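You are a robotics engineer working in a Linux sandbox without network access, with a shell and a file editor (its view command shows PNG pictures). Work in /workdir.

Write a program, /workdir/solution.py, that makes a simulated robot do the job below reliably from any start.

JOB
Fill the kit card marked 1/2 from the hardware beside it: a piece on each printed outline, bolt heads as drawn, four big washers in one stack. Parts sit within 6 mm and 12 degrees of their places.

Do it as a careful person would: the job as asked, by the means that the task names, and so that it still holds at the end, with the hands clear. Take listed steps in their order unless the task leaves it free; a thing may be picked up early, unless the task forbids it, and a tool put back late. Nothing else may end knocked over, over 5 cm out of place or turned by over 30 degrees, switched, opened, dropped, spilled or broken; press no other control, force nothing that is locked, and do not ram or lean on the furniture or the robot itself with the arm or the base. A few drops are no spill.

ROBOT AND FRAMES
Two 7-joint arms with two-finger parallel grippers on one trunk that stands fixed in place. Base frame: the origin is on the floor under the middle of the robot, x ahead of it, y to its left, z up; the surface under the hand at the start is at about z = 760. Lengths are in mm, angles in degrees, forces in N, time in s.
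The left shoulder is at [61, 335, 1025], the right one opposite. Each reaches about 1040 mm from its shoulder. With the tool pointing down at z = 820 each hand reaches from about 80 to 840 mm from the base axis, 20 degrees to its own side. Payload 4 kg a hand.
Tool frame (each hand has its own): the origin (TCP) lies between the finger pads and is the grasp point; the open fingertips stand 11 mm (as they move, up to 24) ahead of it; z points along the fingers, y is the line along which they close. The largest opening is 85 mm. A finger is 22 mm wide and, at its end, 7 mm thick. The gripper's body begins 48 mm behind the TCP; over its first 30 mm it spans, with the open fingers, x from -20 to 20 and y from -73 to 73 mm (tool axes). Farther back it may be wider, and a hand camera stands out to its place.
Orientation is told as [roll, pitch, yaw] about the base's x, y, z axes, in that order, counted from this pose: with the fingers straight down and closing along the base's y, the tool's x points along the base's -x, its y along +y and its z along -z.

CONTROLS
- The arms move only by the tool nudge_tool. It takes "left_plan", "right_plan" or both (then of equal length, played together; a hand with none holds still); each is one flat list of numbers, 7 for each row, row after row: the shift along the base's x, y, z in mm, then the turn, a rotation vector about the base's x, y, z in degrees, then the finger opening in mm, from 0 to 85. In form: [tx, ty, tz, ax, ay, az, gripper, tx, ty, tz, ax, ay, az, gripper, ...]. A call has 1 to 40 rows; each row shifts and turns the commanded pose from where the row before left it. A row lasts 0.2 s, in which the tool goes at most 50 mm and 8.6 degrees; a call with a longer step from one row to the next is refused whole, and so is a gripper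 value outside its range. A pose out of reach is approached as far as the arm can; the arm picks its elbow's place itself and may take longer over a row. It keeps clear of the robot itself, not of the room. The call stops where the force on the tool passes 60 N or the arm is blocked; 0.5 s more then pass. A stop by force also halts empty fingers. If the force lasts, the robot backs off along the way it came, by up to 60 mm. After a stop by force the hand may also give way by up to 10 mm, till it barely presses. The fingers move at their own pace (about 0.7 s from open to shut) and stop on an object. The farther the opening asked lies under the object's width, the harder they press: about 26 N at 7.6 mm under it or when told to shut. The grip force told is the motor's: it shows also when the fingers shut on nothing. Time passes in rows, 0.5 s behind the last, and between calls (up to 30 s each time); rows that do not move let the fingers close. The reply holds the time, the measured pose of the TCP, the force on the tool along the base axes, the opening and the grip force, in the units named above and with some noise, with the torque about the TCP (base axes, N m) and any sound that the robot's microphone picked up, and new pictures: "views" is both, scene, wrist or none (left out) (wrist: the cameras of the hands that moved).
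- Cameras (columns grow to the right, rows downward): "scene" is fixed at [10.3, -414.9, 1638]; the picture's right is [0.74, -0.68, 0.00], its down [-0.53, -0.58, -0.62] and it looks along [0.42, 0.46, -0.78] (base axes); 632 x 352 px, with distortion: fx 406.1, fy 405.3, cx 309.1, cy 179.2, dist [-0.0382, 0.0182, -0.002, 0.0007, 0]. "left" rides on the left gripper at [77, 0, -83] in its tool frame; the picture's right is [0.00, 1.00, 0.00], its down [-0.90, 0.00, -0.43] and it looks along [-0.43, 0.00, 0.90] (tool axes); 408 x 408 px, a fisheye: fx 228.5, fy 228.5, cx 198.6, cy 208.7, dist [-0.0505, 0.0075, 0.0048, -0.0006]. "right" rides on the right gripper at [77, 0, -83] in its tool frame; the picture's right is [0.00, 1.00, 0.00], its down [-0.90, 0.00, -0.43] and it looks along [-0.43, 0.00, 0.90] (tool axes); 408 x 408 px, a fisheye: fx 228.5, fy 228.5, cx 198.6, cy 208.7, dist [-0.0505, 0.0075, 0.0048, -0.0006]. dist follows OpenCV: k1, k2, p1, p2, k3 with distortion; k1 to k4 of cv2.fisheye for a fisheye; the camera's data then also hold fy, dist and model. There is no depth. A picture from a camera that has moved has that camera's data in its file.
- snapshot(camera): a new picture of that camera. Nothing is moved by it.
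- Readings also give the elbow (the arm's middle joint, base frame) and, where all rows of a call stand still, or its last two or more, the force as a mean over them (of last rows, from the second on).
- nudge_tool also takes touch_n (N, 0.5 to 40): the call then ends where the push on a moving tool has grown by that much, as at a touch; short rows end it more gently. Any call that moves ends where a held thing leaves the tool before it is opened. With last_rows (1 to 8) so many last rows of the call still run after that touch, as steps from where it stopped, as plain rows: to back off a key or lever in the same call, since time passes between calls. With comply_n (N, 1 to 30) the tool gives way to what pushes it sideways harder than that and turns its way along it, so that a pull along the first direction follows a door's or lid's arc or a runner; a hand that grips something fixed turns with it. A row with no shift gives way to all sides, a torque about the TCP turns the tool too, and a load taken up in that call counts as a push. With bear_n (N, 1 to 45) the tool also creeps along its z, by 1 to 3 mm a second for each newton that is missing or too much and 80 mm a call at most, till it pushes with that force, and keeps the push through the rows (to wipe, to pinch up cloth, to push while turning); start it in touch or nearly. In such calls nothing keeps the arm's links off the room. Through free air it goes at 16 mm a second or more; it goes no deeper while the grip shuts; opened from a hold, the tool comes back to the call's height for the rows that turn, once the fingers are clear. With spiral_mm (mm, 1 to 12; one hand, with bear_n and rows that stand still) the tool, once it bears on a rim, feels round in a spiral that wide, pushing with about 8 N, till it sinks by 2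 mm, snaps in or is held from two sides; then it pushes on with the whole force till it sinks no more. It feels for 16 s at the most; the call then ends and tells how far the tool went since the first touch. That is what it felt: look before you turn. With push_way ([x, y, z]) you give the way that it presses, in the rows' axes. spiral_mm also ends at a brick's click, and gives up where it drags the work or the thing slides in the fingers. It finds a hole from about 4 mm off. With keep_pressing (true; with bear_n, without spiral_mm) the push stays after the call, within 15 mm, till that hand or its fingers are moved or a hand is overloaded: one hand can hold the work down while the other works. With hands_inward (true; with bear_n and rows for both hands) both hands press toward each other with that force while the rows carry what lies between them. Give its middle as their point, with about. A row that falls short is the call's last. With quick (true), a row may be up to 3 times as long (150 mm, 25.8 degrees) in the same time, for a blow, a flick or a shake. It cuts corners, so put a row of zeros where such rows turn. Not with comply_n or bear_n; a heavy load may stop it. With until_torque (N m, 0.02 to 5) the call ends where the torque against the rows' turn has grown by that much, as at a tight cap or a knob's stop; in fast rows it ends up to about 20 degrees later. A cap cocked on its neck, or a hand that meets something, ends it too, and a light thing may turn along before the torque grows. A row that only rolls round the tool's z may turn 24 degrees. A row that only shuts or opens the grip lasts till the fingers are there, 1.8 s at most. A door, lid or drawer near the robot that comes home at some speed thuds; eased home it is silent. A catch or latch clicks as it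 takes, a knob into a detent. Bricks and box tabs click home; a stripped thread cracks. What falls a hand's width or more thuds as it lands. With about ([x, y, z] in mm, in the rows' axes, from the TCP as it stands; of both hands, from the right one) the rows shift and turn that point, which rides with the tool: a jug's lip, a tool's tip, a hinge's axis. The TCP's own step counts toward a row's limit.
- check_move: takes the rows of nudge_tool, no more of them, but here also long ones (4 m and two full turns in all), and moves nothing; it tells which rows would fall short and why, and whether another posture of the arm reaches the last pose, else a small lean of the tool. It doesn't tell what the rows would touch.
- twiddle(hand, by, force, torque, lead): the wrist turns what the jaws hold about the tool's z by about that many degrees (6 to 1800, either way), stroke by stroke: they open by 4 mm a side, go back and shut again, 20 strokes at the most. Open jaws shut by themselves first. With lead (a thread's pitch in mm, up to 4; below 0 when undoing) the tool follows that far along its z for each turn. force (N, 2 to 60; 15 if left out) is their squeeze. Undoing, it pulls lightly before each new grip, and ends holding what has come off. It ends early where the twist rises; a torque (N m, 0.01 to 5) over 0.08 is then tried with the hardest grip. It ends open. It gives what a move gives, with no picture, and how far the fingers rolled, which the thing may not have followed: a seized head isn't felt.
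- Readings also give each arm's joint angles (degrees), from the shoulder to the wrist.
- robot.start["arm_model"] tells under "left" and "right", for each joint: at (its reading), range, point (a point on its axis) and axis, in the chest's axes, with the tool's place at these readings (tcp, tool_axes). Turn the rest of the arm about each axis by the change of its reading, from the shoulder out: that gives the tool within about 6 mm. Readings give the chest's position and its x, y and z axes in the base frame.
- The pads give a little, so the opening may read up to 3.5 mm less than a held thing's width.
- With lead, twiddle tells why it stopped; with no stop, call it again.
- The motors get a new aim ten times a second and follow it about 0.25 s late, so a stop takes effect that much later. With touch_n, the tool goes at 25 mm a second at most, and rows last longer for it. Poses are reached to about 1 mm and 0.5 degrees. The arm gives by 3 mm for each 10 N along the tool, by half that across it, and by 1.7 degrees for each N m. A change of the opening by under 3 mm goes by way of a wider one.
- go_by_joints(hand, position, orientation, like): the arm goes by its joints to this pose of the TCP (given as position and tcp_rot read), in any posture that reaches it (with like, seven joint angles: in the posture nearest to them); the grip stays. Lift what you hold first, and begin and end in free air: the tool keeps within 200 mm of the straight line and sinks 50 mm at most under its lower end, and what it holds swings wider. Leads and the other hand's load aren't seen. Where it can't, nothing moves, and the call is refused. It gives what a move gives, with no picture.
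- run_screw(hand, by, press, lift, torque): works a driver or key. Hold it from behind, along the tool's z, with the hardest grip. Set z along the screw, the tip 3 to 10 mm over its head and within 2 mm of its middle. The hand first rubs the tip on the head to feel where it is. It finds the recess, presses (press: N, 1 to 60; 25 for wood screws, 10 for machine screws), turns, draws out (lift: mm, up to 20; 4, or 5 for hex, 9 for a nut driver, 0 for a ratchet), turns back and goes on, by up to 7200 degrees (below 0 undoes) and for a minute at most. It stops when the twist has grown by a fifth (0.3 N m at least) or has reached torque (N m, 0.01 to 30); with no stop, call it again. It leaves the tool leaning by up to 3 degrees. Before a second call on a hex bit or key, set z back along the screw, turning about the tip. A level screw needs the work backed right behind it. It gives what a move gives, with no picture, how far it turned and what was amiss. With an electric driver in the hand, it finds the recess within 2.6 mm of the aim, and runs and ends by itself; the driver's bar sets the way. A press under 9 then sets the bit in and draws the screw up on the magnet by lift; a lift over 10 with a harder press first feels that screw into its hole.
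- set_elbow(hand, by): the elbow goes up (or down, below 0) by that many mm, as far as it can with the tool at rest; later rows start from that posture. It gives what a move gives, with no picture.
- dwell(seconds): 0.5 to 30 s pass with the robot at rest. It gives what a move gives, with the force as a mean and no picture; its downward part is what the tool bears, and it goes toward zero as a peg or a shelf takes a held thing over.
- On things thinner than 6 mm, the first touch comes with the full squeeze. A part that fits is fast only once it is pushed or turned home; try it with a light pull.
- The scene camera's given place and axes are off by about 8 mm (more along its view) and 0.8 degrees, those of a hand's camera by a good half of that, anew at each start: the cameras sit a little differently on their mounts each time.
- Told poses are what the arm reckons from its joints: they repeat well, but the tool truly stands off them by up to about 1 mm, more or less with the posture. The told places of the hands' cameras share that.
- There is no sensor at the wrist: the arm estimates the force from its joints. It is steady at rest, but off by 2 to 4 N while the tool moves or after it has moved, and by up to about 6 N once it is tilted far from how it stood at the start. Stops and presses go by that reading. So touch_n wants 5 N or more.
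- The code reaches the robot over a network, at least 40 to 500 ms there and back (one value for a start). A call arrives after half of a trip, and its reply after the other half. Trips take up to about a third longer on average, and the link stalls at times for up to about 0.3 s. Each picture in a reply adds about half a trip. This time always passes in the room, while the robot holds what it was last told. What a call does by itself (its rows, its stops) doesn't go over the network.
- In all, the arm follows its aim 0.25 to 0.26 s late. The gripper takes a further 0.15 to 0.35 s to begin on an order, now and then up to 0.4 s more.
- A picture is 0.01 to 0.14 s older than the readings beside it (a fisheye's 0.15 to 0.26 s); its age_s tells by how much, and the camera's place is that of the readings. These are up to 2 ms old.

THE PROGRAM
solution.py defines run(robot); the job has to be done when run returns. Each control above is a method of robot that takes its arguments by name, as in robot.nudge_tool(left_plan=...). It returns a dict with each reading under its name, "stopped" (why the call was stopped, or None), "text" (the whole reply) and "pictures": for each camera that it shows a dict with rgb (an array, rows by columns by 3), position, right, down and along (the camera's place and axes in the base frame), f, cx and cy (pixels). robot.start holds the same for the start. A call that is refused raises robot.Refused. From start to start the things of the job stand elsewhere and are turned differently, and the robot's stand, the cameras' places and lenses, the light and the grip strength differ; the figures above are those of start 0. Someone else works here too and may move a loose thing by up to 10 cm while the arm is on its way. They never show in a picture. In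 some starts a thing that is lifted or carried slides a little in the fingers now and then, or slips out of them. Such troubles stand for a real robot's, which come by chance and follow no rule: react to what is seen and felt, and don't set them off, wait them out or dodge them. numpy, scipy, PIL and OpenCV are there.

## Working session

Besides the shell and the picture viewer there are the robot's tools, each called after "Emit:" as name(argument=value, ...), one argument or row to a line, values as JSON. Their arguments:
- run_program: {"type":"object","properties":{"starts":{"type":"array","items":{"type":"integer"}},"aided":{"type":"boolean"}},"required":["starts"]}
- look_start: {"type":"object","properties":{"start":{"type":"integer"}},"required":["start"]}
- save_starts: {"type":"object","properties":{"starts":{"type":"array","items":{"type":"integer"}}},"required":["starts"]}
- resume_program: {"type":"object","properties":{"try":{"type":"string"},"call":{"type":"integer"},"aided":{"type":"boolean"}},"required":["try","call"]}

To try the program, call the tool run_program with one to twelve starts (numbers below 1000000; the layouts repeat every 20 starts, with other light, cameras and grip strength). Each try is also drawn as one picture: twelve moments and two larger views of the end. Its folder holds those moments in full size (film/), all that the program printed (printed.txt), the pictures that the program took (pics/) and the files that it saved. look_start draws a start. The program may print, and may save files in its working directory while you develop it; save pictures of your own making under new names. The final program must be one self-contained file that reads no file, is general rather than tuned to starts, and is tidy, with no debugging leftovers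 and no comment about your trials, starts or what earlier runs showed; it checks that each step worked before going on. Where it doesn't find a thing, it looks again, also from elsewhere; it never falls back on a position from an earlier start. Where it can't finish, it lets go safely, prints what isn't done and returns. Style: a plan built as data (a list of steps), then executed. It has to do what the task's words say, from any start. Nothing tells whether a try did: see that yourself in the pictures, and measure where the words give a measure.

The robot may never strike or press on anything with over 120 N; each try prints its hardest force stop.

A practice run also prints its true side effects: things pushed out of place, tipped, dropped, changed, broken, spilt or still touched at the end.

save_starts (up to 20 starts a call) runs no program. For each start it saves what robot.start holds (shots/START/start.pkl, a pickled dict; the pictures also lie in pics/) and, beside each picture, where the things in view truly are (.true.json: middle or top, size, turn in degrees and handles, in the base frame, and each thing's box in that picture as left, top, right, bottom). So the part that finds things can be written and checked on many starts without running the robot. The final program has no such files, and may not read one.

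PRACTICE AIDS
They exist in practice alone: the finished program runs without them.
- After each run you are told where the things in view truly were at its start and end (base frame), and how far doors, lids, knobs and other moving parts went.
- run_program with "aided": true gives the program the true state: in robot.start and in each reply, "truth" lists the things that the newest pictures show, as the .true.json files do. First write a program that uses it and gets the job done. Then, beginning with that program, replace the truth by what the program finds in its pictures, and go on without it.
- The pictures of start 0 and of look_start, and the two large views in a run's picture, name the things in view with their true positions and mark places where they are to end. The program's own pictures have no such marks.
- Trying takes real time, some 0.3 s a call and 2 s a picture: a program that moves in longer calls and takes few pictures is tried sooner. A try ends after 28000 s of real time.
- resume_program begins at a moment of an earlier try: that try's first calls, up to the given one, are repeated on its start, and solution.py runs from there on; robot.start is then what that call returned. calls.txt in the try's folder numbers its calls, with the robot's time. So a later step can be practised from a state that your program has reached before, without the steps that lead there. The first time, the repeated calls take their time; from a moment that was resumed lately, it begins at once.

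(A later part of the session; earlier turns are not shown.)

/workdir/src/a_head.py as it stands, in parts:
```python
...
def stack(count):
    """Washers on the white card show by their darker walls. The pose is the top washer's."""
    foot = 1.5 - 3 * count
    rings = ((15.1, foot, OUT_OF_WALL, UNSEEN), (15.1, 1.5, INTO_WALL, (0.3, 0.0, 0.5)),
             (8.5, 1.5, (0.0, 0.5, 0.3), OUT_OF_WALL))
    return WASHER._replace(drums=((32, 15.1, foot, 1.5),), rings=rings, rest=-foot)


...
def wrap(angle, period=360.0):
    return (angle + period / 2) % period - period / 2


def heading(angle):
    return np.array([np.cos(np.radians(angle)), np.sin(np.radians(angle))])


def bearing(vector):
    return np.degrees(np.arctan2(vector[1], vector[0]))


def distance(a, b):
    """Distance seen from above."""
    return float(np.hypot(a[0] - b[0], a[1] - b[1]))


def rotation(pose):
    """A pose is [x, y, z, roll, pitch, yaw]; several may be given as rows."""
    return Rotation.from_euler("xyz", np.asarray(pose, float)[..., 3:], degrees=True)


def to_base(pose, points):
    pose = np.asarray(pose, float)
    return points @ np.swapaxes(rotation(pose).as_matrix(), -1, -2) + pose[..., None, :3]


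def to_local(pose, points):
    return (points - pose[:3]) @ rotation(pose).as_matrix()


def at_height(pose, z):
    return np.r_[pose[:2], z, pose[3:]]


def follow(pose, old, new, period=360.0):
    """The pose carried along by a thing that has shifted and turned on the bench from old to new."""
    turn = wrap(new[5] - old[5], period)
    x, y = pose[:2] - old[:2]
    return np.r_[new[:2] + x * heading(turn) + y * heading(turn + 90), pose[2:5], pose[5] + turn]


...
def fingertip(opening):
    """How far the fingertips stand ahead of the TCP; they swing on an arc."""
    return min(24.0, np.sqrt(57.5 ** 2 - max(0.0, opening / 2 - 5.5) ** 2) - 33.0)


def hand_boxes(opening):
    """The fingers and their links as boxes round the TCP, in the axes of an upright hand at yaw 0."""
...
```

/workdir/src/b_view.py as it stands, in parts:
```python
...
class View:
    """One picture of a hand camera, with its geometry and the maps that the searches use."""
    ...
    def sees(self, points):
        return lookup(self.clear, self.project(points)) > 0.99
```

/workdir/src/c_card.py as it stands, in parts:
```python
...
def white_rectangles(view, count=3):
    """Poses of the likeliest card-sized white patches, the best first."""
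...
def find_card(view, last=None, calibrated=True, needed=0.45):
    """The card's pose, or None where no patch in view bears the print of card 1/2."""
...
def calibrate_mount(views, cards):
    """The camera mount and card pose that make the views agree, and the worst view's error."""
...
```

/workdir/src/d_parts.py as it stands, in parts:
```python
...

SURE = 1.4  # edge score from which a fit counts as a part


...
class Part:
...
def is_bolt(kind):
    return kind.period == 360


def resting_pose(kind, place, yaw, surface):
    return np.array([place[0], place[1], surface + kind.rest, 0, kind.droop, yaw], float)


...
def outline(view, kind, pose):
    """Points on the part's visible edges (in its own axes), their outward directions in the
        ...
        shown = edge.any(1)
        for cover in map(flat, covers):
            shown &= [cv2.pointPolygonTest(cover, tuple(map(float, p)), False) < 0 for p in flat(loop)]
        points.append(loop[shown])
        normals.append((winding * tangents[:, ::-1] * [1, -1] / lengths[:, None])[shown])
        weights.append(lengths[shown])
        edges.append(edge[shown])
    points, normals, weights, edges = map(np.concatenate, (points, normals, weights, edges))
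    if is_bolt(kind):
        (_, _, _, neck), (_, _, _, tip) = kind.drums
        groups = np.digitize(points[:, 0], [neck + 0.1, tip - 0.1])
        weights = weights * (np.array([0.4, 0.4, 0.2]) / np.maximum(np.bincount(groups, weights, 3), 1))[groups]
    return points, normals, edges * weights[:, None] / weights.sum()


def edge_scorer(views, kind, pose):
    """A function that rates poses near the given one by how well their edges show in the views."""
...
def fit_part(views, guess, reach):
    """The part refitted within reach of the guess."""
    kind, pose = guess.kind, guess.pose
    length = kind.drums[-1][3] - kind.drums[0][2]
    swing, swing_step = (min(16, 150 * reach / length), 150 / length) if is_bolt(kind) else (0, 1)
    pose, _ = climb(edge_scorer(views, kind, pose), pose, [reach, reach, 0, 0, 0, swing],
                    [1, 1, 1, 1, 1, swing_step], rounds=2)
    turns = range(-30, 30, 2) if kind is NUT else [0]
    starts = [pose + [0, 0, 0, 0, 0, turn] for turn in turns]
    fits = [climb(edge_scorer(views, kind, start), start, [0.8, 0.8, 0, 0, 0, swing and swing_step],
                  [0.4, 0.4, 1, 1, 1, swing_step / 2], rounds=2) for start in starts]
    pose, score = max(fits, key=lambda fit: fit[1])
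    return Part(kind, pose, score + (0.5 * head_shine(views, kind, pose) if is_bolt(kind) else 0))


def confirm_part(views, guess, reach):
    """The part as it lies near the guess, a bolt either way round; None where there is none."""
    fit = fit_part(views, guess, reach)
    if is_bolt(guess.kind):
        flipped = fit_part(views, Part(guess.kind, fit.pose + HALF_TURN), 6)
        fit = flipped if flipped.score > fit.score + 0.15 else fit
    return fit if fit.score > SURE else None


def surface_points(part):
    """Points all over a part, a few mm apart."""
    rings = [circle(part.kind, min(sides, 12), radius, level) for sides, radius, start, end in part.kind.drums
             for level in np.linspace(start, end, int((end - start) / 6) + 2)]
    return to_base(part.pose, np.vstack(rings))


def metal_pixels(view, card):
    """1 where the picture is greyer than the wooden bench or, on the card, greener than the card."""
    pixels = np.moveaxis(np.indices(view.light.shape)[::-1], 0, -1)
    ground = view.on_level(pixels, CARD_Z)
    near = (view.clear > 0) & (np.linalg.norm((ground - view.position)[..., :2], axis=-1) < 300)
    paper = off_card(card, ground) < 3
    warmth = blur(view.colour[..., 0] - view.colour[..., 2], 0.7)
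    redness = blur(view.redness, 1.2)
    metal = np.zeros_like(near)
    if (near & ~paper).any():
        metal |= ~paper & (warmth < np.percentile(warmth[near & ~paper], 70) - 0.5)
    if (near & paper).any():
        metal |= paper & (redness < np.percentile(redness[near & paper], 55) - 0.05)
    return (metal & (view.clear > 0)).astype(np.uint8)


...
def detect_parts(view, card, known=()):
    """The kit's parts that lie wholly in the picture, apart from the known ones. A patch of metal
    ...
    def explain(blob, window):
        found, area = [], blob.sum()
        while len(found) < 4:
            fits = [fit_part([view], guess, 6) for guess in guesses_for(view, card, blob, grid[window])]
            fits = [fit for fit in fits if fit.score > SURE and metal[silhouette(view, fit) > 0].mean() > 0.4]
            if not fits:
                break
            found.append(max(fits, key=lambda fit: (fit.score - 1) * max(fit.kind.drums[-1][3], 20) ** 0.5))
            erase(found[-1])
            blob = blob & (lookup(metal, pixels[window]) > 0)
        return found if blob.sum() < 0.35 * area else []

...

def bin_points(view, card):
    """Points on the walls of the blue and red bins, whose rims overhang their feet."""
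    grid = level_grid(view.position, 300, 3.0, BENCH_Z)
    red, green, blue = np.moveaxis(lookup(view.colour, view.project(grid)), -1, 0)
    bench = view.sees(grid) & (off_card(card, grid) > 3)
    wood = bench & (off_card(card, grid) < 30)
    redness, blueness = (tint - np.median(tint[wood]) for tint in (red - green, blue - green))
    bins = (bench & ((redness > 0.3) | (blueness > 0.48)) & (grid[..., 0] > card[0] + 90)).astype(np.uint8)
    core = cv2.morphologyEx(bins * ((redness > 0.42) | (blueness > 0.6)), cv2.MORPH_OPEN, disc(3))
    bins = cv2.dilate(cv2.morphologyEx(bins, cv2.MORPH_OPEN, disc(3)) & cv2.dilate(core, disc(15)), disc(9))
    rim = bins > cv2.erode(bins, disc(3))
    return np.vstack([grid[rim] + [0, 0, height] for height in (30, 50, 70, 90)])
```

```bash
cd /workdir && python - <<'E'
p='src/d_parts.py'; s=open(p).read()
s=s.replace('''    """The part refitted within reach of the guess."""
''','''    """The part refitted within reach of the guess, and a bolt farther along its axis."""
''')
s=s.replace('''    turns = range(-30, 30, 2)''','''    if is_bolt(kind):
        slid = pose + np.outer(np.arange(-24, 25), [*heading(pose[5]), 0, 0, 0, 0])
        pose = slid[edge_scorer(views, kind, pose)(slid).argmax()]
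    turns = range(-30, 30, 2)''')
s=s.replace('''def bin_points(''','''def stray_washer(views, card, known):
    """The likeliest washer on the card's free ground, where its colour doesn't give it away."""
    tiles = np.array(list(itertools.product(range(-105, 106, 30), range(-90, 91, 30), [0])), float)
    fits = [fit_part(views, Part(stack(1), resting_pose(WASHER, place, 0, CARD_Z)), 15)
            for place in to_base(card, tiles)]
    fits = [fit for fit in fits if fit.score > FAINT and not any(touching(fit, part) for part in known)]
    return max(fits, key=lambda fit: fit.score, default=None)


def bin_points(''')
s=s.replace('''def metal_pixels(''','''def touching(part, other):
    """Whether two parts overlap or nearly so, seen from above."""
    gaps, _ = cKDTree(surface_points(other)[:, :2]).query(surface_points(part)[:, :2])
    return gaps.min() < 3


def metal_pixels(''')
s=s.replace('''SURE = 1.4  # edge score from which a fit counts as a part
''','''SURE = 1.5  # edge score from which a fit counts as a part
FAINT = 0.9  # the same for bright washers on the white card
''')
open(p,'w').write(s)
E
cat > src/e_arm.py <<'E'
# ---------------------------------------------------------------- the arms

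SHOULDER = np.array([60.0, 330.0, 1025.0])
WRIST = np.array([[0.0, 0.0, 309.5]])  # in the axes of the upright hand
REACH = (250.0, 725.0)  # from the shoulder to the wrist
TRAVEL_Z = BENCH_Z + 66  # the fingers, and what they hold, pass over every part
ROW_TURN = 8.2
MOST_ROWS = 40


class Mishap(Exception):
    """A step did not go as intended."""


def rows_needed(change, stride):
    return np.maximum(np.linalg.norm(change[..., :3], axis=-1) / stride,
                      np.linalg.norm(change[..., 3:], axis=-1) / ROW_TURN)


class Arm:
    """One arm. Its aim is the pose last asked for, with the yaw counted on as the wrist winds."""

    def __init__(self, robot, side):
        self.robot, self.side, self.reply = robot, side, robot.start
        self.sign = 1 if side == "left" else -1
        self.shoulder = SHOULDER * [1, self.sign, 1]
        self.aim = self.measured_pose()
        self.opening = 85.0
        self.mount = np.zeros(6)
        self.calibrated = False

    def read(self, name):
        return self.reply[f"{self.side}_{name}"]

    def easy_yaw(self, place):
        """The yaw at which the wrist is in the middle of its range."""
        return bearing(place[:2] - self.shoulder[:2]) + 180

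    def measured_pose(self):
        pose = np.r_[self.read("position"), self.read("tcp_rot")]
        wound = self.easy_yaw(pose) - self.sign * self.read("joint angles")[6]
        pose[5] = wound + wrap(pose[5] - wound)
        return pose

    def overreach(self, poses):
        span = np.linalg.norm(to_base(poses, WRIST)[..., 0, :] - self.shoulder, axis=-1)
        return np.abs(span - np.clip(span, *REACH))

    def within_reach(self, pose):
        """The pose, shifted toward or away from the shoulder as far as is needed."""
        outward = [*heading(self.easy_yaw(pose)), 0, 0, 0, 0]
        poses = pose + np.outer(sorted(range(-300, 301, 5), key=abs), outward)
        return poses[self.overreach(poses).argmin()]

    def move(self, *poses, opening=None, stride=45.0, rest=0, touch=None, views="none"):
        """Go through the poses, easing in and out of each. With touch, the move may end early."""
        self.opening = self.opening if opening is None else opening
        path = [self.aim]
        for pose in poses:
            count = int(rows_needed(pose - path[-1], stride)) + 1
            path += list(path[-1] + np.outer(np.r_[np.arange(0.5, count) / count, 1], pose - path[-1]))
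        path = np.array(path + path[-1:] * rest)
        turns = (rotation(path[1:]) * rotation(path[:-1]).inv()).as_rotvec(degrees=True)
        rows = np.c_[np.diff(path[:, :3], axis=0), turns, np.full(len(turns), self.opening)]
        for first in range(0, len(rows), MOST_ROWS):
            call = {f"{self.side}_plan": rows[first:first + MOST_ROWS].ravel().tolist(),
                    "views": views if first + MOST_ROWS >= len(rows) else "none"}
            self.reply = self.robot.nudge_tool(**call, **({"touch_n": touch} if touch else {}))
            if self.reply["stopped"]:
                break
        miss = self.measured_pose() - path[-1]
        arrived = not self.reply["stopped"] and np.abs(miss).max() < 4
        self.aim = path[-1] + miss * (0.5 if arrived else 1.0)
        if not arrived and not touch:
            raise Mishap(f"the {self.side} hand stopped short ({self.reply['stopped'] or 'out of reach'})")

    def look(self, *poses, **how):
        self.move(*poses, rest=2, views="wrist", **how)
        if self.side not in self.reply["pictures"]:
            self.reply = {**self.reply, "pictures": self.robot.snapshot(camera=self.side)["pictures"]}
        return View(self.reply, self.side, self.mount)

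    def lower(self, pose, stride=4.0):
        """Go down gently; tells how far above the pose the hand came to rest."""
        self.move(pose, stride=stride, rest=1, touch=8)
        return self.aim[2] - pose[2]

    def rise(self, z=TRAVEL_Z):
        if self.aim[2] < z - 2:
            self.move(at_height(self.aim, z), stride=20)

    def set_fingers(self, opening):
        self.move(opening=opening, rest=1)

    def let_go(self):
        self.set_fingers(min(self.read("gripper_width") + 7, 85))

    def is_holding(self):
        return self.opening == 0 and self.read("gripper_width") > 1.5

    def check_hold(self, kind):
        width = self.read("gripper_width")
        if not -3.5 < width - kind.width < 1.8:
            raise Mishap(f"the fingers are {width:.0f} mm apart and do not hold the {kind.name}")


E
cat > src/f_plan.py <<'E'
# ---------------------------------------------------------------- grasps and routes

RELEASE_SWING = 22.0  # letting go, the fingers spring this much wider than the part
Grasp = namedtuple("Grasp", "pick place opening")


class Obstacles:
    """The parts and bins that a hand has to keep clear of."""

    def __init__(self, parts, bins):
        points = np.vstack([np.empty((0, 3)), *map(surface_points, parts)])
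        self.points = np.vstack([points, bins])
        self.parts, self.bins = cKDTree(points[:, :2]), cKDTree(bins[:, :2])
        self.back = bins[:, 0].min(initial=np.inf)  # taller things stand behind the bins' front

    def clearance(self, hand, opening):
        """The least gap between the fingers and any obstacle; negative where they overlap."""
        near = self.points[np.linalg.norm(self.points[:, :2] - hand[:2], axis=1) < 100]
        local, boxes = to_local(hand, near)[:, None], hand_boxes(opening)
        return np.maximum(boxes[:, 0] - local, local - boxes[:, 1]).max(-1).min(initial=np.inf)

    def trespass(self, hands):
        """How far the camera or the wrist stand out over the back of the bench."""
        fronts = to_base(hands, np.array([[-80.0, 0, 95], [0, 0, 250]]))[..., 0] + [25, 60]
        return np.maximum(fronts.max(-1) - self.back, 0)


def holding_pose(kind, pose, hold, depth, lean, yaw):
    """The hand's pose with its fingertips past the part's middle by depth."""
    hand = np.r_[pose[:2] + hold * heading(pose[5]), pose[2], lean, yaw]
    return np.r_[to_base(hand, np.array([[0, 0, fingertip(kind.width) - depth]]))[0], hand[3:]]


def plan_grasp(arm, part, target, obstacles):
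    """The best way to take a part and set it at the target; it leans only for reach or room."""
    kind = part.kind
    on_ridge = part.pose[2] > RIDGE_Z
    ground_gap = -2.3 if on_ridge else 0.2 if is_washer(kind) else 1.2
    turns = np.arange(0, 360, min(kind.period, 180))

    def options(pose, turns, openings, hold, depth, lean):
        easy = arm.easy_yaw(pose)
        for turn, opening in itertools.product(turns, openings):
            hand = holding_pose(kind, pose, hold, depth, lean, easy + wrap(pose[5] + turn - easy))
            cost = (1000 * arm.overreach(hand) + 3 * max(abs(hand[5] - easy) - 130, 0) + 2 * obstacles.trespass(hand)
                    + 40 * max(4 - obstacles.clearance(hand, opening), 0) + 12 * (openings[0] - opening))
            yield cost, turn, hand, opening

    best = (np.inf, None)
    rolls, shifts = ((0, 5, -5, 10, -10, 15, -15), (0, 4, -2)) if is_bolt(kind) else ((0,), (0,))
    for roll, pitch, shift in itertools.product(rolls, (0, 6, -6, 12, -12, 18, -18, 24, -24), shifts):
        corner = np.abs(np.sin(np.radians([roll, pitch]))) @ [kind.width / 2 + 15, 11]
        depth = kind.rest - ground_gap - corner
        style = 20 * (abs(roll) + abs(pitch)) + 5 * abs(shift) + 500 * max(0.3 * kind.rest - depth, 0)
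        if style > best[0]:
            continue
        way = (kind.hold + shift, depth, (roll, pitch))
        raised = at_height(target, target[2] + max(0.6 - ground_gap, 0.2))
        picks = options(part.pose, (0, 180) if on_ridge else turns, (kind.width + 16, kind.width + 9), *way)
        places = options(raised, turns, (kind.width + RELEASE_SWING,), *way)
        for (cost, turn, pick, opening), (place_cost, place_turn, place, _) in itertools.product(picks, places):
            cost = cost + place_cost + style + abs(pick[5] - place[5]) + 0.3 * abs(pick[5] - arm.aim[5])
            if (turn - place_turn) % kind.period == 0 and cost < best[0]:
                best = (cost, Grasp(pick, place, opening))
    if arm.overreach(best[1][:2]).max() > 10:
        raise Mishap(f"the {arm.side} hand cannot reach")
    return best[1]


def plan_route(arm, end, obstacles, load=None):
    """A waypoint and the end. The load (points round the TCP) keeps off the bins, and passes over
    other parts as little as may be, so that it would not fall on them."""
    middle = (arm.aim + end) / 2
    offsets = range(-160, 161, 40)
    vias = np.array([np.r_[middle[:3] + [x, y, 0], (arm.aim + share * (end - arm.aim))[3:]]
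                     for x, y, share in itertools.product(offsets, offsets, (0.5, 0, 1))])
    path = np.concatenate([np.linspace(arm.aim, vias, 14, endpoint=False), np.linspace(vias, end, 15)])
    hands = ((path[1:] + path[:-1]) / 2).reshape(-1, 6)
    hazard = 1 + 2 * arm.overreach(hands) + 0.2 * obstacles.trespass(hands)
    if load is not None:
        points = to_base(hands, load)[..., :2]
        hazard += 6 * (obstacles.parts.query(points)[0].min(1) < 20)
        hazard += 20 * np.maximum(30 - obstacles.bins.query(points)[0].min(1), 0)
    effort = np.linalg.norm(np.diff(path, axis=0) * [1, 1, 1, 2, 2, 2], axis=-1)
    return vias[(effort * hazard.reshape(effort.shape)).sum(0).argmin()], end


def load_points(part, hand):
    """The axis of a held part, in the hand's axes."""
    half = part.kind.drums[-1][3] if is_bolt(part.kind) else 0
    return to_local(hand, to_base(part.pose, np.linspace([-half, 0, 0], [half, 0, 0], 7)))


E
cat > src/g_job.py <<'E'
# ---------------------------------------------------------------- the job

CLOSE_ENOUGH = (3.8, 7.0)  # mm and degrees; what is seen to be farther off is set down again
PARKED = np.array([330.0, 410.0, 1000.0, 0, 0, 180])

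# Places to look from: ahead of the card's middle, toward the arm's side, above the bench, and the yaw.
CALIBRATION_SPOTS = [(-30, 0, 150, 180), (-10, -15, 95, 260), (-40, 75, 120, 180), (-10, 15, 95, 100),
                     (-40, -75, 170, 180)]
INSPECTION_SPOTS = [(-50, 70, 125, 180), (-15, 0, 115, 180), (-50, -70, 125, 180), (-90, 0, 135, 180)]
SURVEY_SPOTS = [[(-10, 200, 170, 180), (-10, 360, 170, 180), (-85, 290, 170, 180)],
                [(-80, 170, 150, 180), (-80, 400, 150, 180), (10, 440, 170, 180), (10, 270, 150, 180)]]
SEARCH_PLACES = [(330, 0), (330, -150), (330, 200), (450, -100)]

Step = namedtuple("Step", "action side details", defaults=((),))


class Job:
    """What is known of the bench, and the actions that the plan names."""

    def __init__(self, robot):
        self.robot = robot
        self.arms = {side: Arm(robot, side) for side in ("left", "right")}
        self.card = None
        self.bins = np.empty((0, 3))
        self.ridge_yaw = 90.0
        self.loose = []
        self.placed = {}  # slot -> the part last seen or felt there
        self.squared = False
        self.surveys = {side: itertools.cycle(SURVEY_SPOTS) for side in self.arms}

    def execute(self, plan):
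        for action, side, details in plan:
            try:
                action(self, self.arms[side], *details)
            except Mishap as mishap:
                print(f"{action.__name__}: {mishap}")
                self.withdraw(self.arms[side])

    # ---- what is known

    def target(self, slot, layer=0):
        place = to_base(self.card, np.array([[slot.u, slot.v, 0.0]]))[0]
        return resting_pose(slot.kind, place, self.card[5] + slot.turn, CARD_Z + 3 * layer)

    def pieces(self, slot):
        if slot not in self.placed:
            return 0
        return round((self.placed[slot].kind.rest + 1.5) / 3) if slot is STACK else 1

    def sits_right(self, slot):
        pose, target = self.placed[slot].pose, self.target(slot)
        turn = abs(wrap(pose[5] - target[5], slot.kind.period))
        return distance(pose, target) < CLOSE_ENOUGH[0] and (self.squared if slot is STACK else turn < CLOSE_ENOUGH[1])

    def is_done(self, slot):
        return self.pieces(slot) == slot.pieces and self.sits_right(slot)

    def unfinished(self):
        return [slot for slot in SLOTS if not self.is_done(slot)]

    def obstacles(self, but=None):
        return Obstacles([part for part in self.loose + list(self.placed.values()) if part is not but], self.bins)

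    def forget(self, part):
        self.loose = [other for other in self.loose if other is not part]
        self.placed = {slot: other for slot, other in self.placed.items() if other is not part}

    def set_card(self, card):
        for part in self.placed.values():
            part.pose = follow(part.pose, self.card, card)
        self.card = card

    def supply(self, arm, slot):
        """The loose part of the slot's kind that is nearest to it, on the card or on the arm's side."""
        parts = [part for part in self.loose
                 if part.kind.name == slot.kind.name and arm.sign * (part.pose[1] - self.card[1]) > -160]
        return min(parts, key=lambda part: distance(part.pose, self.card), default=None)

    # ---- looking

    def look_from(self, arm, spot, centre=None):
        ahead, aside, height, yaw = spot
        x, y = (self.card if centre is None else centre)[:2]
        pose = np.array([x + ahead, y + arm.sign * aside, BENCH_Z + height, 0, 0, 180 + arm.sign * (yaw - 180)])
        return arm.look(*plan_route(arm, arm.within_reach(pose), self.obstacles()), opening=85)

    def look_down_on(self, arm, place, hand):
        """A close picture from right above the place, with the hand turned as given."""
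        pose = at_height(hand, BENCH_Z + 100)
        pose[:2] += place[:2] - to_base(pose, np.array([[-55.0, 0, 0]]))[0, :2]
        return arm.look(*plan_route(arm, arm.within_reach(pose), self.obstacles()), opening=85)

    def track_card(self, arm, view):
        """Bring the card's pose up to date, from a second picture where this one shows too little."""
        card = find_card(view, self.card, needed=0.35)
        if card is None:
            over = np.r_[self.card[:2] + 30 * heading(arm.aim[5]), BENCH_Z + 130, 0, 0, arm.aim[5]]
            card = find_card(arm.look(arm.within_reach(over), stride=30), self.card, needed=0.35)
        if card is None:
            raise Mishap("the card is not in sight")
        self.set_card(card)

    def locate_card(self, arm):
        views = [View(self.robot.start, side, np.zeros(6)) for side in self.arms]
        patches = [next(white_rectangles(view)) for view in views]
        places = [patch for patch in patches if abs(patch[1]) < 250 and 250 < patch[0] < 650]
        for place in places + SEARCH_PLACES:
            view = self.look_from(arm, CALIBRATION_SPOTS[0], place)
            self.card = find_card(view, calibrated=False)
            if self.card is not None:
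                self.bins = bin_points(view, self.card)
                return
        raise Mishap("card 1/2 is not to be seen")

    def calibrate(self, arm):
        """Find how the camera truly sits, from pictures of the card taken while it lay still."""
        views, cards = [], []
        for spot in CALIBRATION_SPOTS * 3:
            view = self.look_from(arm, spot)
            card = find_card(view, self.card, calibrated=False)
            if card is None:
                continue
            if distance(card, self.card) > 15:
                views, cards = [], []
            self.set_card(at_height(card, CARD_Z))
            views, cards = views[-4:] + [view], cards[-4:] + [card]
            if len(views) == len(CALIBRATION_SPOTS):
                mount, card, worst = calibrate_mount(views, cards)
                if worst < 0.8:
                    arm.mount, arm.calibrated = mount, True
                    self.set_card(card)
                    self.bins = np.unique(np.vstack([bin_points(view, card) for view in views]).round(), axis=0)
                    return
        raise Mishap("the pictures of the card do not agree")

    def note_loose(self, views):
        """Replace the loose parts within sight by those that the views show."""
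        found = [(part, view) for view in views for part in detect_parts(view, self.card, self.placed.values())]
        fits = [confirm_part(best_views(views, part) or [view], part, 3) for part, view in found]
        self.loose = [part for part in self.loose if not best_views(views, part)]
        fresh = []
        for part in sorted(filter(None, fits), key=merit, reverse=True) + self.loose:
            if not any(touching(part, other, 0) for other in fresh):
                fresh.append(part)
        self.loose = fresh
        on_ridge = [part for part in self.loose if part.pose[2] > RIDGE_Z]
        if len(on_ridge) > 1:
            first, last = max(itertools.combinations(on_ridge, 2), key=lambda two: distance(two[0].pose, two[1].pose))
            self.ridge_yaw = bearing(last.pose - first.pose)
        for part in on_ridge:
            part.pose[5] = self.ridge_yaw

    def survey(self, arm):
        """Look over the bench on the arm's side, each time from other places."""
        self.note_loose([self.look_from(arm, spot) for spot in next(self.surveys[arm.side])])

    def inspect(self, arm):
        """See from several sides what lies on each outline, and what lies astray on the card."""
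        views = []
        for spot in INSPECTION_SPOTS:
            view, before = self.look_from(arm, spot), self.card
            self.track_card(arm, view)
            views = (views if distance(before, self.card) < 4 else []) + [view]
        self.check_slots(views, SLOTS)
        self.note_loose(views)
        if self.pieces(STACK) < STACK.pieces:
            self.loose += filter(None, [stray_washer(views, self.card, self.loose + list(self.placed.values()))])

    def check_slots(self, views, slots):
        for slot in slots:
            if slot is STACK:
                if slot in self.placed:
                    fit = fit_part(views, self.placed[slot], 6)
                    self.squared &= fit.score > FAINT and distance(fit.pose, self.target(slot)) < CLOSE_ENOUGH[0]
                continue
            guess = Part(slot.kind, self.target(slot))
            showing = best_views(views, guess)
            if showing:
                self.placed[slot] = confirm_part(showing, guess, 8)
        self.forget(None)

    # ---- handling

    def park(self, arm):
        end = PARKED * [1, arm.sign, 1, 1, 1, 1]
        arm.move(arm.within_reach(np.r_[end[0], arm.aim[1], end[2], 0, 0, arm.aim[5]]), end, opening=85)

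    def withdraw(self, arm):
        """Set down whatever is held, and lift the hand clear."""
        if arm.is_holding():
            arm.lower(at_height(arm.aim, BENCH_Z + fingertip(0) + 1))
            arm.let_go()
        arm.rise()

    def transfer(self, arm, part, slot):
        """Take a part to its outline, looking at each just before the hand goes down."""
        layer = self.pieces(slot) if slot is STACK else 0
        grasp = plan_grasp(arm, part, self.target(slot, layer), self.obstacles(but=part))
        seen = confirm_part([self.look_down_on(arm, part.pose, grasp.pick)], part, 7)
        self.forget(part)
        if seen is None:
            raise Mishap(f"the {part.kind.name} is no longer where it was seen")
        card, obstacles = self.card, self.obstacles()
        pick, place, opening = plan_grasp(arm, seen, self.target(slot, layer), obstacles)
        load = load_points(seen, pick)
        arm.move(*plan_route(arm, at_height(pick, TRAVEL_Z), obstacles), opening=opening)
        if arm.lower(pick, stride=5) > 2.5:
            raise Mishap(f"the fingers met something above the {part.kind.name}")
        arm.set_fingers(0)
        arm.check_hold(part.kind)
        try:
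            arm.rise()
            arm.check_hold(part.kind)
            self.track_card(arm, arm.look(*plan_route(arm, at_height(place, TRAVEL_Z), obstacles, load), stride=30))
            place = follow(place, card, self.card)
            if distance(place, arm.aim) > 2:
                arm.move(*plan_route(arm, at_height(place, TRAVEL_Z), self.obstacles(), load), stride=30)
            blocked = arm.lower(place) > 7
            arm.check_hold(part.kind)
            if blocked:
                raise Mishap("something lies on the outline")
        except Mishap:
            if arm.is_holding():
                arm.rise()
                arm.move(*plan_route(arm, at_height(pick, TRAVEL_Z), obstacles, load), stride=30)
            raise
        arm.let_go()
        arm.rise()

    def count_stack(self, arm):
        """Feel with the shut fingers how many washers lie on their outline."""
        target = self.target(STACK)
        probe = plan_grasp(arm, Part(WASHER, target), target, self.obstacles(but=self.placed.get(STACK))).pick
        arm.move(*plan_route(arm, at_height(probe, TRAVEL_Z - 10), self.obstacles()), opening=0, rest=1)
        count = round(arm.lower(at_height(probe, probe[2] - 2), stride=2.5) / 3 - 2 / 3)
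        arm.rise()
        self.squared = False
        self.placed[STACK] = Part(stack(count), self.target(STACK, count - 1)) if count > 0 else None
        self.forget(None)

    def square_stack(self, arm):
        """Pinch the stack from two sides, which centres every washer on the outline."""
        self.track_card(arm, self.look_down_on(arm, self.target(STACK), arm.aim))
        for yaw in (180, 180 + arm.sign * -90):
            hand = holding_pose(WASHER, self.target(STACK), 0, 0.8, (0, 0), yaw + wrap(self.card[5] - yaw, 90))
            arm.move(at_height(hand, TRAVEL_Z), opening=WASHER.width + RELEASE_SWING)
            if arm.lower(hand) > 2:
                raise Mishap("the fingers met something beside the stack")
            arm.set_fingers(WASHER.width - 4)
            arm.check_hold(WASHER)
            arm.let_go()
            arm.rise()
        self.count_stack(arm)
        self.squared = True

    def improve(self, arm, slot):
        """Bring one part to the slot or set right what lies there; False where there is no part for it."""
        full = self.pieces(slot) >= slot.pieces
        part = self.placed[slot] if full else self.supply(arm, slot)
        if part is None:
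            return False
        if slot is STACK and full:
            self.square_stack(arm)
            return True
        self.transfer(arm, part, slot)
        if slot is STACK:
            expected = self.pieces(slot) + 1
            self.count_stack(arm)
        else:
            expected = 1
            view = self.look_down_on(arm, self.target(slot), arm.aim)
            self.track_card(arm, view)
            self.check_slots([view], [other for other in SLOTS if other.kind is slot.kind])
        if self.pieces(slot) < expected:
            raise Mishap("the part is not on its outline")
        return True

    def fill(self, arm, slot):
        for _ in range(slot.pieces + 4):
            try:
                if self.is_done(slot) or not self.improve(arm, slot):
                    return
            except Mishap as mishap:
                print(f"{slot.name}: {mishap}; looking again")
                self.withdraw(arm)
                if slot is STACK:
                    self.count_stack(arm)
                self.survey(arm)
                self.inspect(arm)


OPENING = [Step(Job.park, "right"), Step(Job.park, "left"), Step(Job.locate_card, "left")]


def make_plan(job):
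    """One round: each hand in turn brings what lies on its side, to the farthest outlines first."""
    plan = []
    for side, arm in job.arms.items():
        slots = sorted(SLOTS, key=lambda slot: -distance(job.target(slot), arm.shoulder))
        fills = [Step(Job.fill, side, (slot,)) for slot in slots]
        plan += [Step(Job.inspect if arm.calibrated else Job.calibrate, side), Step(Job.survey, side),
                 *fills, Step(Job.inspect, side), *fills, Step(Job.park, side)]
    return plan


def run(robot):
    job = Job(robot)
    job.execute(OPENING)
    for _ in range(3):
        if job.card is not None and job.unfinished():
            job.execute(make_plan(job))
    left = [slot.name for slot in job.unfinished()]
    print("Not done: " + ", ".join(left) if left else "The card is filled.")
E
python - <<'E'
p='/workdir/src/d_parts.py'; s=open(p).read()
s=s.replace('''def resting_pose(''','''def is_washer(kind):
    return kind.name == WASHER.name


def resting_pose(''')
s=s.replace('''def touching(part, other):
    """Whether two parts overlap or nearly so, seen from above."""
    gaps, _ = cKDTree(surface_points(other)[:, :2]).query(surface_points(part)[:, :2])
    return gaps.min() < 3
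''','''def axis_points(part):
    """Points along a bolt, or the middle of a round part."""
    half = part.kind.drums[-1][3] - 4 if is_bolt(part.kind) else 0
    return to_base(part.pose, np.linspace([-half, 0, 0], [half, 0, 0], int(half / 3) + 1))


def overlap(part, other):
    """Whether two parts would lie in one another, seen from above."""
    gaps, _ = cKDTree(axis_points(other)[:, :2]).query(axis_points(part)[:, :2])
    return gaps.min() < 0.38 * (part.kind.width + other.kind.width)


def best_views(views, part):
    """The views that show the whole part, and not too flatly."""
    return [view for view in views if view.sees(surface_points(part)).mean() > 0.95
            and distance(view.position, part.pose) < 0.85 * (view.position[2] - part.pose[2])]


def merit(part):
    """Ranks rival fits; a long bolt goes before the shorter one that fits a piece of it."""
    return (part.score - 1) * max(part.kind.drums[-1][3], 20) ** 0.5
''')
s=s.replace("key=lambda fit: (fit.score - 1) * max(fit.kind.drums[-1][3], 20) ** 0.5","key=merit").replace("touching(","overlap(")
s=s.replace("    return fit if fit.score > SURE else None","    faint = is_washer(fit.kind) and fit.kind is not WASHER\n    return fit if fit.score > (FAINT if faint else SURE) else None")
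open(p,'w').write(s)
p='/workdir/src/g_job.py'; s=open(p).read()
s=s.replace("touching(part, other, 0)","overlap(part, other)").replace("load_points(seen, pick)","to_local(pick, axis_points(seen))")
open(p,'w').write(s)
p='/workdir/src/f_plan.py'; s=open(p).read()
s=s[:s.index('def load_points')]
open(p,'w').write(s)
E
cat > src/z_debug.py <<'E'


# ======== development hook
import pickle as _pk, time as _time, sys as _sys, traceback as _tb
_run = run
_LOG = []
_OUT = []
def _say(*a):
    _OUT.append(' '.join(str(x) for x in a))
class _Spy:
    def __init__(s, robot):
        s.robot = robot; s.start = robot.start; _LOG.append(('start', robot.start, None)); s.truth = []
    def __getattr__(s, name):
        def call(**k):
            f = _sys._getframe(1); names = []
            while f is not None:
                n = f.f_code.co_name
                if n in ('execute', 'run'): break
                if n not in ('move', '<listcomp>', 'w'): names.append(n)
                f = f.f_back
            tag = '/'.join(names[::-1][-3:])
            k = _sabotage(s, tag, k)
            r = getattr(s.robot, name)(**k)
            h = 'left' if 'left_plan' in k or k.get('camera') == 'left' else 'right'
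            j = _JOB[0]
            _LOG.append((tag, r, dict(mount=j.arms[h].mount, card=j.card)))
            if name == 'nudge_tool':
                _say(len(_LOG) - 1, tag, h[0], r['time_s'], r[h + '_position'], r[h + '_tcp_rot'], 'F', r[h + '_contact_force'], 'w', r[h + '_gripper_width'], r['stopped'] or '', 'PIC' if r['pictures'] else '')
            return r
        return call
def _sabotage(s, tag, k):
    return k
_JOB = []
_init = Job.__init__
def _i(self, robot):
    _JOB.append(self); _init(self, robot)
Job.__init__ = _i
def _fmt(x):
    if isinstance(x, Part): return f'{x.kind.name}{np.round(x.pose[[0,1,2,5]],1).tolist()}:{x.score:.2f}'
    if isinstance(x, np.ndarray): return str(np.round(x, 1).tolist())
    if isinstance(x, (list, tuple)): return '(' + ', '.join(map(_fmt, x)) + ')'
    if isinstance(x, float): return f'{x:.2f}'
    return str(x)
def _trace(name):
    f = globals()[name]
    def w(*a, **k):
        t = _time.process_time(); r = f(*a, **k); _say('    ', name, _fmt(r), f'{_time.process_time()-t:.1f}s'); return r
    globals()[name] = w
for _n in ('fit_card', 'calibrate_mount', 'confirm_part', 'detect_parts', 'plan_grasp', 'stray_washer'): _trace(_n)
def run(robot):
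    del _LOG[:], _OUT[:], _JOB[:]
    try:
        _run(_Spy(robot))
    except Exception:
        _tb.print_exc(file=_sys.stdout)
    finally:
        j = _JOB[0]
        for s, p in j.placed.items():
            t = j.target(s); _say('BELIEF', s.name, _fmt(to_local(j.card, p.pose[:3])[:2] - [s.u, s.v]), _fmt(float(wrap(p.pose[5] - t[5], s.kind.period))))
        print('calls', len(_LOG), 'pics', sum(bool(r['pictures']) for _, r, _ in _LOG))
        _pk.dump(_LOG, open('log.pkl', 'wb')); open('out.txt', 'w').write('\n'.join(_OUT) + '\n')
E
cat > build.sh <<'E'
#!/bin/bash
cd /workdir
if [ "$1" = final ]; then cat src/[a-y]_*.py > solution.py; else cat src/[a-y]_*.py src/z_debug.py $2 > solution.py; fi
python -c "import solution" && wc -l solution.py
E
chmod +x build.sh; ./build.sh; df -h /workdir | tail -1; du -sh runs/005_start0; ls runs/005_start0
```

```text
1219 solution.py
/dev/vda        252G  1.7G   80G   3% /
56M	runs/005_start0
calls.txt
film
film.png
log.pkl
out.txt
pics
printed.txt
solution.py
```

Emit:
run_program(
  starts=[0],
  aided=true,
)

```text
start 0: the program ran to its end; ended at 529 s after 190 calls; force stops 0; side effects: none; picture: runs/009_start0/film.png
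truly, at the start (base frame, mm): pivot hardware card middle [514.0, -2.0, 761.0], turned -86.0 degrees; thick pivot bolt middle [485.0, 175.0, 770.0], turned 3.0 degrees; thick pivot bolt middle [480.0, 235.0, 770.0], turned -2.0 degrees; handle bolt middle [477.0, 371.0, 768.0], turned -24.0 degrees; stubby bolt middle [403.0, -187.0, 768.0], turned -11.0 degrees; stubby bolt middle [451.0, -230.0, 768.0], turned 8.0 degrees; stubby bolt middle [408.0, -305.0, 768.0], turned 4.0 degrees; stubby bolt middle [470.0, -171.0, 768.0], turned 28.0 degrees; big lock nut middle [532.0, -242.0, 768.0], turned 164.0 degrees; big lock nut middle [495.0, -390.0, 768.0], turned 37.0 degrees; big washer middle [603.0, -187.0, 781.0], turned -91.0 degrees; big washer middle [603.0, -237.0, 781.0], turned -91.0 degrees; big washer middle [602.0, -287.0, 781.0], turned -91.0 degrees; big washer middle [602.0, -337.0, 781.0], turned -91.0 degrees; washer strip middle [602.0, -262.0, 770.0], turned -91.0 degrees; battery fan vanes middle [789.0, 292.0, 1025.0], turned to 0.0 degrees (shut 0.0, open 180.0)
truly, at the end (base frame, mm): pivot hardware card middle [514.0, -2.0, 761.0], turned -86.0 degrees; thick pivot bolt middle [575.0, 27.0, 773.0], turned -86.0 degrees; thick pivot bolt middle [542.0, 23.0, 773.0], turned -86.0 degrees; handle bolt middle [503.0, 49.0, 770.0], turned -86.0 degrees; stubby bolt middle [455.0, 60.0, 770.0], turned 2.0 degrees; stubby bolt middle [458.0, 29.0, 770.0], turned 4.0 degrees; stubby bolt middle [460.0, 0.0, 770.0], turned 4.0 degrees; stubby bolt middle [454.0, 87.0, 770.0], turned 4.0 degrees; big lock nut middle [454.0, -50.0, 771.0], turned 154.0 degrees; big lock nut middle [459.0, -92.0, 771.0], turned 34.0 degrees; big washer middle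 [519.0, -89.0, 764.0], turned -97.0 degrees; big washer middle [519.0, -89.0, 767.0], turned -86.0 degrees; big washer middle [519.0, -89.0, 770.0], turned -86.0 degrees; big washer middle [519.0, -89.0, 773.0], turned -86.0 degrees; washer strip middle [602.0, -262.0, 770.0], turned -91.0 degrees
truly, parts that move: battery fan vanes turns from 0 (shut) to 180 (open) degrees: 0 at the start, 0 to 0 on the way, 0 at the end
stubby bolt 4: the stubby bolt is no longer where it was seen; looking again
The card is filled.
calls 191 pics 71
```

```bash
cd /workdir && ls runs/009_start0 && cat runs/009_start0/printed.txt && grep -n -B12 -A3 "confirm_part None" runs/009_start0/out.txt | head -0; sed -n 1,75p runs/009_start0/out.txt | cut -c1-230
```

```text
calls.txt
film
film.png
log.pkl
out.txt
pics
printed.txt
solution.py
stubby bolt 4: the stubby bolt is no longer where it was seen; looking again
The card is filled.
calls 191 pics 71
1 park r 6.6 [329.3, -410.8, 1000.0] [0.0, -0.1, -180.0] F [-1.5, -0.2, -0.1] w 85.1  
2 park l 12.7 [329.9, 409.2, 999.6] [0.0, -0.1, -179.9] F [-1.1, -0.7, -0.4] w 85.1  
3 locate_card/look_from/look l 16.9 [480.8, -3.3, 909.8] [-0.1, -0.1, 180.0] F [-1.0, 0.7, -1.5] w 85.1  PIC
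     fit_card ([521.8, 3.8, 757.7, 0.0, 0.0, 92.9], 0.11) 0.1s
     fit_card ([513.2, 0.6, 755.0, 0.0, 0.0, 273.9], 0.88) 0.1s
4 calibrate/look_from/look l 19.6 [483.7, 0.8, 909.9] [-0.1, -0.1, 180.0] F [-1.1, 1.1, -0.2] w 85.1  PIC
     fit_card ([513.2, 0.7, 754.9, 0.0, 0.0, 273.9], 0.87) 0.0s
5 calibrate/look_from/look l 23.3 [503.5, -14.0, 854.8] [0.0, 0.3, -99.9] F [0.4, -1.0, 0.9] w 85.1  PIC
     fit_card ([512.3, -2.3, 755.0, 0.0, 0.0, 273.8], 1.00) 0.0s
6 calibrate/look_from/look l 27.1 [472.4, 72.7, 880.3] [0.2, 0.3, -179.8] F [-0.7, 0.0, -0.4] w 85.1  PIC
     fit_card ([512.9, 0.2, 754.7, 0.0, 0.0, 273.9], 0.97) 0.1s
7 calibrate/look_from/look l 30.9 [503.0, 16.1, 855.2] [-0.1, -0.3, 100.1] F [-0.6, 0.4, -0.2] w 85.1  PIC
     fit_card ([515.6, -0.1, 755.4, 0.0, 0.0, 273.8], 0.91) 0.1s
8 calibrate/look_from/look l 34.7 [475.6, -75.2, 929.8] [0.2, 0.0, 179.7] F [-0.7, 0.6, -0.3] w 85.1  PIC
     fit_card ([513.7, 0.4, 755.5, 0.0, 0.0, 273.8], 0.91) 0.1s
     calibrate_mount ([0.6, 2.2, -7.6, -0.1, 0.3, -0.2], [514.2, -1.4, 763.0, 0.0, 0.0, 274.1], 0.40) 0.2s
9 survey/look_from/look l 38.4 [504.1, 198.7, 929.9] [0.2, 0.0, -179.9] F [-2.0, -0.5, 0.8] w 85.1  PIC
10 survey/look_from/look l 41.0 [504.7, 358.3, 929.6] [-0.2, 0.0, 180.0] F [-0.4, 0.0, 1.6] w 85.1  PIC
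11 survey/look_from/look l 43.5 [429.2, 288.8, 930.2] [-0.2, -0.1, 180.0] F [-0.6, 0.9, -0.1] w 85.1  PIC
     detect_parts (thick bolt[484.8, 175.8, 770.0, 3.0]:2.73, thick bolt[479.5, 235.6, 770.0, 358.0]:2.76, handle bolt[476.2, 371.7, 767.5, 335.4]:2.82) 1.7s
     detect_parts (thick bolt[485.5, 175.4, 770.0, 3.5]:2.99, handle bolt[477.3, 371.2, 767.5, 335.5]:2.63) 1.6s
     detect_parts (thick bolt[484.8, 175.8, 770.0, 3.1]:2.84, thick bolt[480.2, 236.0, 770.0, -2.0]:2.71, handle bolt[476.9, 371.4, 767.5, 336.3]:2.66) 1.8s
     confirm_part thick bolt[485.0, 175.7, 770.0, 3.2]:2.84 0.2s
     confirm_part thick bolt[479.9, 235.8, 770.0, 358.0]:2.73 0.1s
     confirm_part handle bolt[476.8, 371.4, 767.5, 336.0]:2.69 0.1s
     confirm_part thick bolt[484.9, 175.7, 770.0, 3.2]:2.84 0.2s
     confirm_part handle bolt[476.7, 371.4, 767.5, 335.9]:2.69 0.1s
     confirm_part thick bolt[484.9, 175.6, 770.0, 3.2]:2.84 0.2s
     confirm_part thick bolt[479.8, 235.8, 770.0, -2.0]:2.73 0.1s
     confirm_part handle bolt[476.8, 371.4, 767.5, 336.0]:2.69 0.2s
     plan_grasp ([479.1, 172.0, 788.9, -10.0, 0.0, 183.2], [571.5, 32.8, 792.1, -10.0, 0.0, 94.1], 32) 0.3s
12 transfer/look_down_on/look l 52.7 [430.4, 171.8, 860.0] [-9.9, -0.1, -176.9] F [-1.4, 0.3, 0.2] w 85.1  PIC
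     confirm_part thick bolt[484.6, 176.0, 770.0, 3.0]:2.68 0.1s
     plan_grasp ([478.8, 172.4, 788.9, -10.0, 0.0, 183.0], [571.5, 32.8, 792.1, -10.0, 0.0, 94.1], 32) 0.4s
13 fill/improve/transfer l 54.9 [479.4, 172.4, 825.5] [-9.9, -0.2, -176.9] F [-0.9, -1.1, -0.4] w 32.4  
14 improve/transfer/lower l 57.6 [478.9, 172.3, 789.2] [-10.3, 0.2, -177.0] F [-0.9, -0.4, 0.5] w 32.4  
15 improve/transfer/set_fingers l 59.0 [478.9, 172.1, 789.4] [-10.3, 0.2, -177.0] F [-1.1, -1.4, 1.9] w 16.1  
16 improve/transfer/rise l 60.3 [478.6, 172.1, 826.0] [-10.2, 0.2, -177.0] F [-0.3, 1.3, -3.0] w 16.1  
17 improve/transfer/look l 64.5 [572.2, 33.6, 825.7] [-10.0, 0.3, 94.1] F [-1.6, 0.9, -3.4] w 16.1  PIC
     fit_card ([514.0, -1.5, 763.0, 0.0, 0.0, 274.2], 0.87) 0.0s
18 improve/transfer/lower l 67.7 [571.0, 33.3, 792.2] [-9.6, -0.1, 94.1] F [0.8, 0.3, -1.5] w 16.1  
19 transfer/let_go/set_fingers l 69.0 [571.4, 33.1, 792.6] [-9.9, -0.2, 94.2] F [-1.3, 0.3, 0.7] w 23.2  
20 improve/transfer/rise l 70.4 [570.6, 33.5, 826.3] [-9.9, -0.1, 94.2] F [0.9, 0.9, 0.3] w 23.2  
21 improve/look_down_on/look l 72.4 [570.5, 81.9, 859.8] [-10.1, -0.1, 94.1] F [0.3, -1.0, -0.2] w 85.1  PIC
     fit_card ([514.2, -1.2, 763.0, 0.0, 0.0, 274.2], 0.88) 0.0s
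     confirm_part thick bolt[575.3, 30.5, 773.0, 273.4]:2.07 0.2s
     confirm_part None 0.2s
     plan_grasp ([473.8, 236.0, 785.2, 0.0, 0.0, 178.0], [541.0, 30.9, 788.4, 0.0, 0.0, 94.2], 32) 0.1s
22 transfer/look_down_on/look l 77.0 [424.7, 238.2, 860.0] [0.1, -0.3, 178.0] F [0.1, 1.0, 0.4] w 85.1  PIC
     confirm_part thick bolt[479.7, 235.8, 770.0, -2.0]:2.59 0.1s
     plan_grasp ([473.7, 236.0, 785.2, 0.0, 0.0, 178.0], [541.0, 30.9, 788.4, 0.0, 0.0, 94.2], 32) 0.1s
23 fill/improve/transfer l 78.9 [472.9, 236.1, 825.6] [0.1, 0.1, 177.9] F [0.2, 0.4, 0.1] w 31.5  
24 improve/transfer/lower l 81.9 [472.9, 236.5, 785.1] [0.1, 0.2, 178.0] F [-1.4, 1.0, -1.8] w 31.5  
25 improve/transfer/set_fingers l 83.5 [472.9, 236.4, 785.4] [0.0, 0.3, 178.0] F [-0.8, 0.8, -0.4] w 15.6  
26 improve/transfer/rise l 85.0 [472.6, 236.1, 826.4] [0.1, 0.2, 178.0] F [-0.1, 1.7, -2.8] w 15.6  
27 improve/transfer/look l 89.3 [540.9, 30.8, 826.2] [-0.1, -0.1, 94.4] F [-1.2, 1.6, -2.4] w 15.6  PIC
     fit_card ([514.0, -1.2, 763.0, 0.0, 0.0, 274.2], 0.97) 0.0s
28 improve/transfer/lower l 92.7 [541.3, 31.3, 788.3] [-0.1, -0.1, 94.5] F [-0.9, 1.4, -1.2] w 15.6  
29 transfer/let_go/set_fingers l 94.0 [540.8, 30.3, 788.7] [-0.1, -0.1, 94.0] F [-1.6, 1.0, 0.6] w 23.2  
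30 improve/transfer/rise l 95.5 [540.9, 30.6, 826.1] [-0.2, 0.0, 94.0] F [-0.6, 1.3, -0.2] w 23.2  
31 improve/look_down_on/look l 97.5 [537.6, 79.9, 860.1] [-0.2, -0.1, 94.1] F [-0.7, 0.2, 0.0] w 85.1  PIC
     fit_card ([513.8, -1.5, 763.0, 0.0, 0.0, 274.1], 0.78) 0.0s
     confirm_part thick bolt[574.8, 30.0, 773.0, 273.8]:2.27 0.1s
     confirm_part thick bolt[541.1, 25.3, 773.0, 273.9]:2.32 0.2s
     plan_grasp ([472.6, 373.3, 785.2, 0.0, 0.0, 156.0], [501.9, 53.2, 788.4, 0.0, 0.0, 94.1], 28) 0.0s
32 transfer/look_down_on/look l 101.2 [426.3, 394.5, 860.1] [0.1, -0.1, 156.2] F [0.3, -0.3, -0.4] w 85.1  PIC
     confirm_part handle bolt[477.5, 371.5, 767.5, 336.2]:2.44 0.1s
     plan_grasp ([473.3, 373.3, 785.2, 0.0, 0.0, 156.2], [501.9, 53.2, 788.4, 0.0, 0.0, 94.1], 28) 0.0s
33 fill/improve/transfer l 103.5 [473.5, 373.1, 826.0] [-0.2, -0.1, 156.1] F [-1.9, 1.0, 0.3] w 28.8  
34 improve/transfer/lower l 106.5 [473.1, 373.3, 784.8] [-0.2, -0.2, 156.1] F [-0.8, 1.2, -0.4] w 28.8  
35 improve/transfer/set_fingers l 108.0 [473.2, 373.4, 785.0] [-0.1, 0.4, 156.1] F [-1.0, 0.8, -0.7] w 12.0  
36 improve/transfer/rise l 109.6 [473.4, 373.3, 826.5] [0.1, -0.2, 156.2] F [-1.1, 0.1, -1.2] w 12.0  
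37 improve/transfer/look l 113.7 [501.2, 53.1, 825.9] [0.2, 0.0, 94.5] F [-0.7, 0.7, -1.3] w 12.0  PIC
     fit_card ([514.3, -1.1, 763.0, 0.0, 0.0, 274.1], 0.85) 0.0s
38 improve/transfer/lower l 117.1 [502.5, 53.2, 788.3] [0.1, 0.0, 94.1] F [-1.4, 1.5, -1.8] w 12.0  
```

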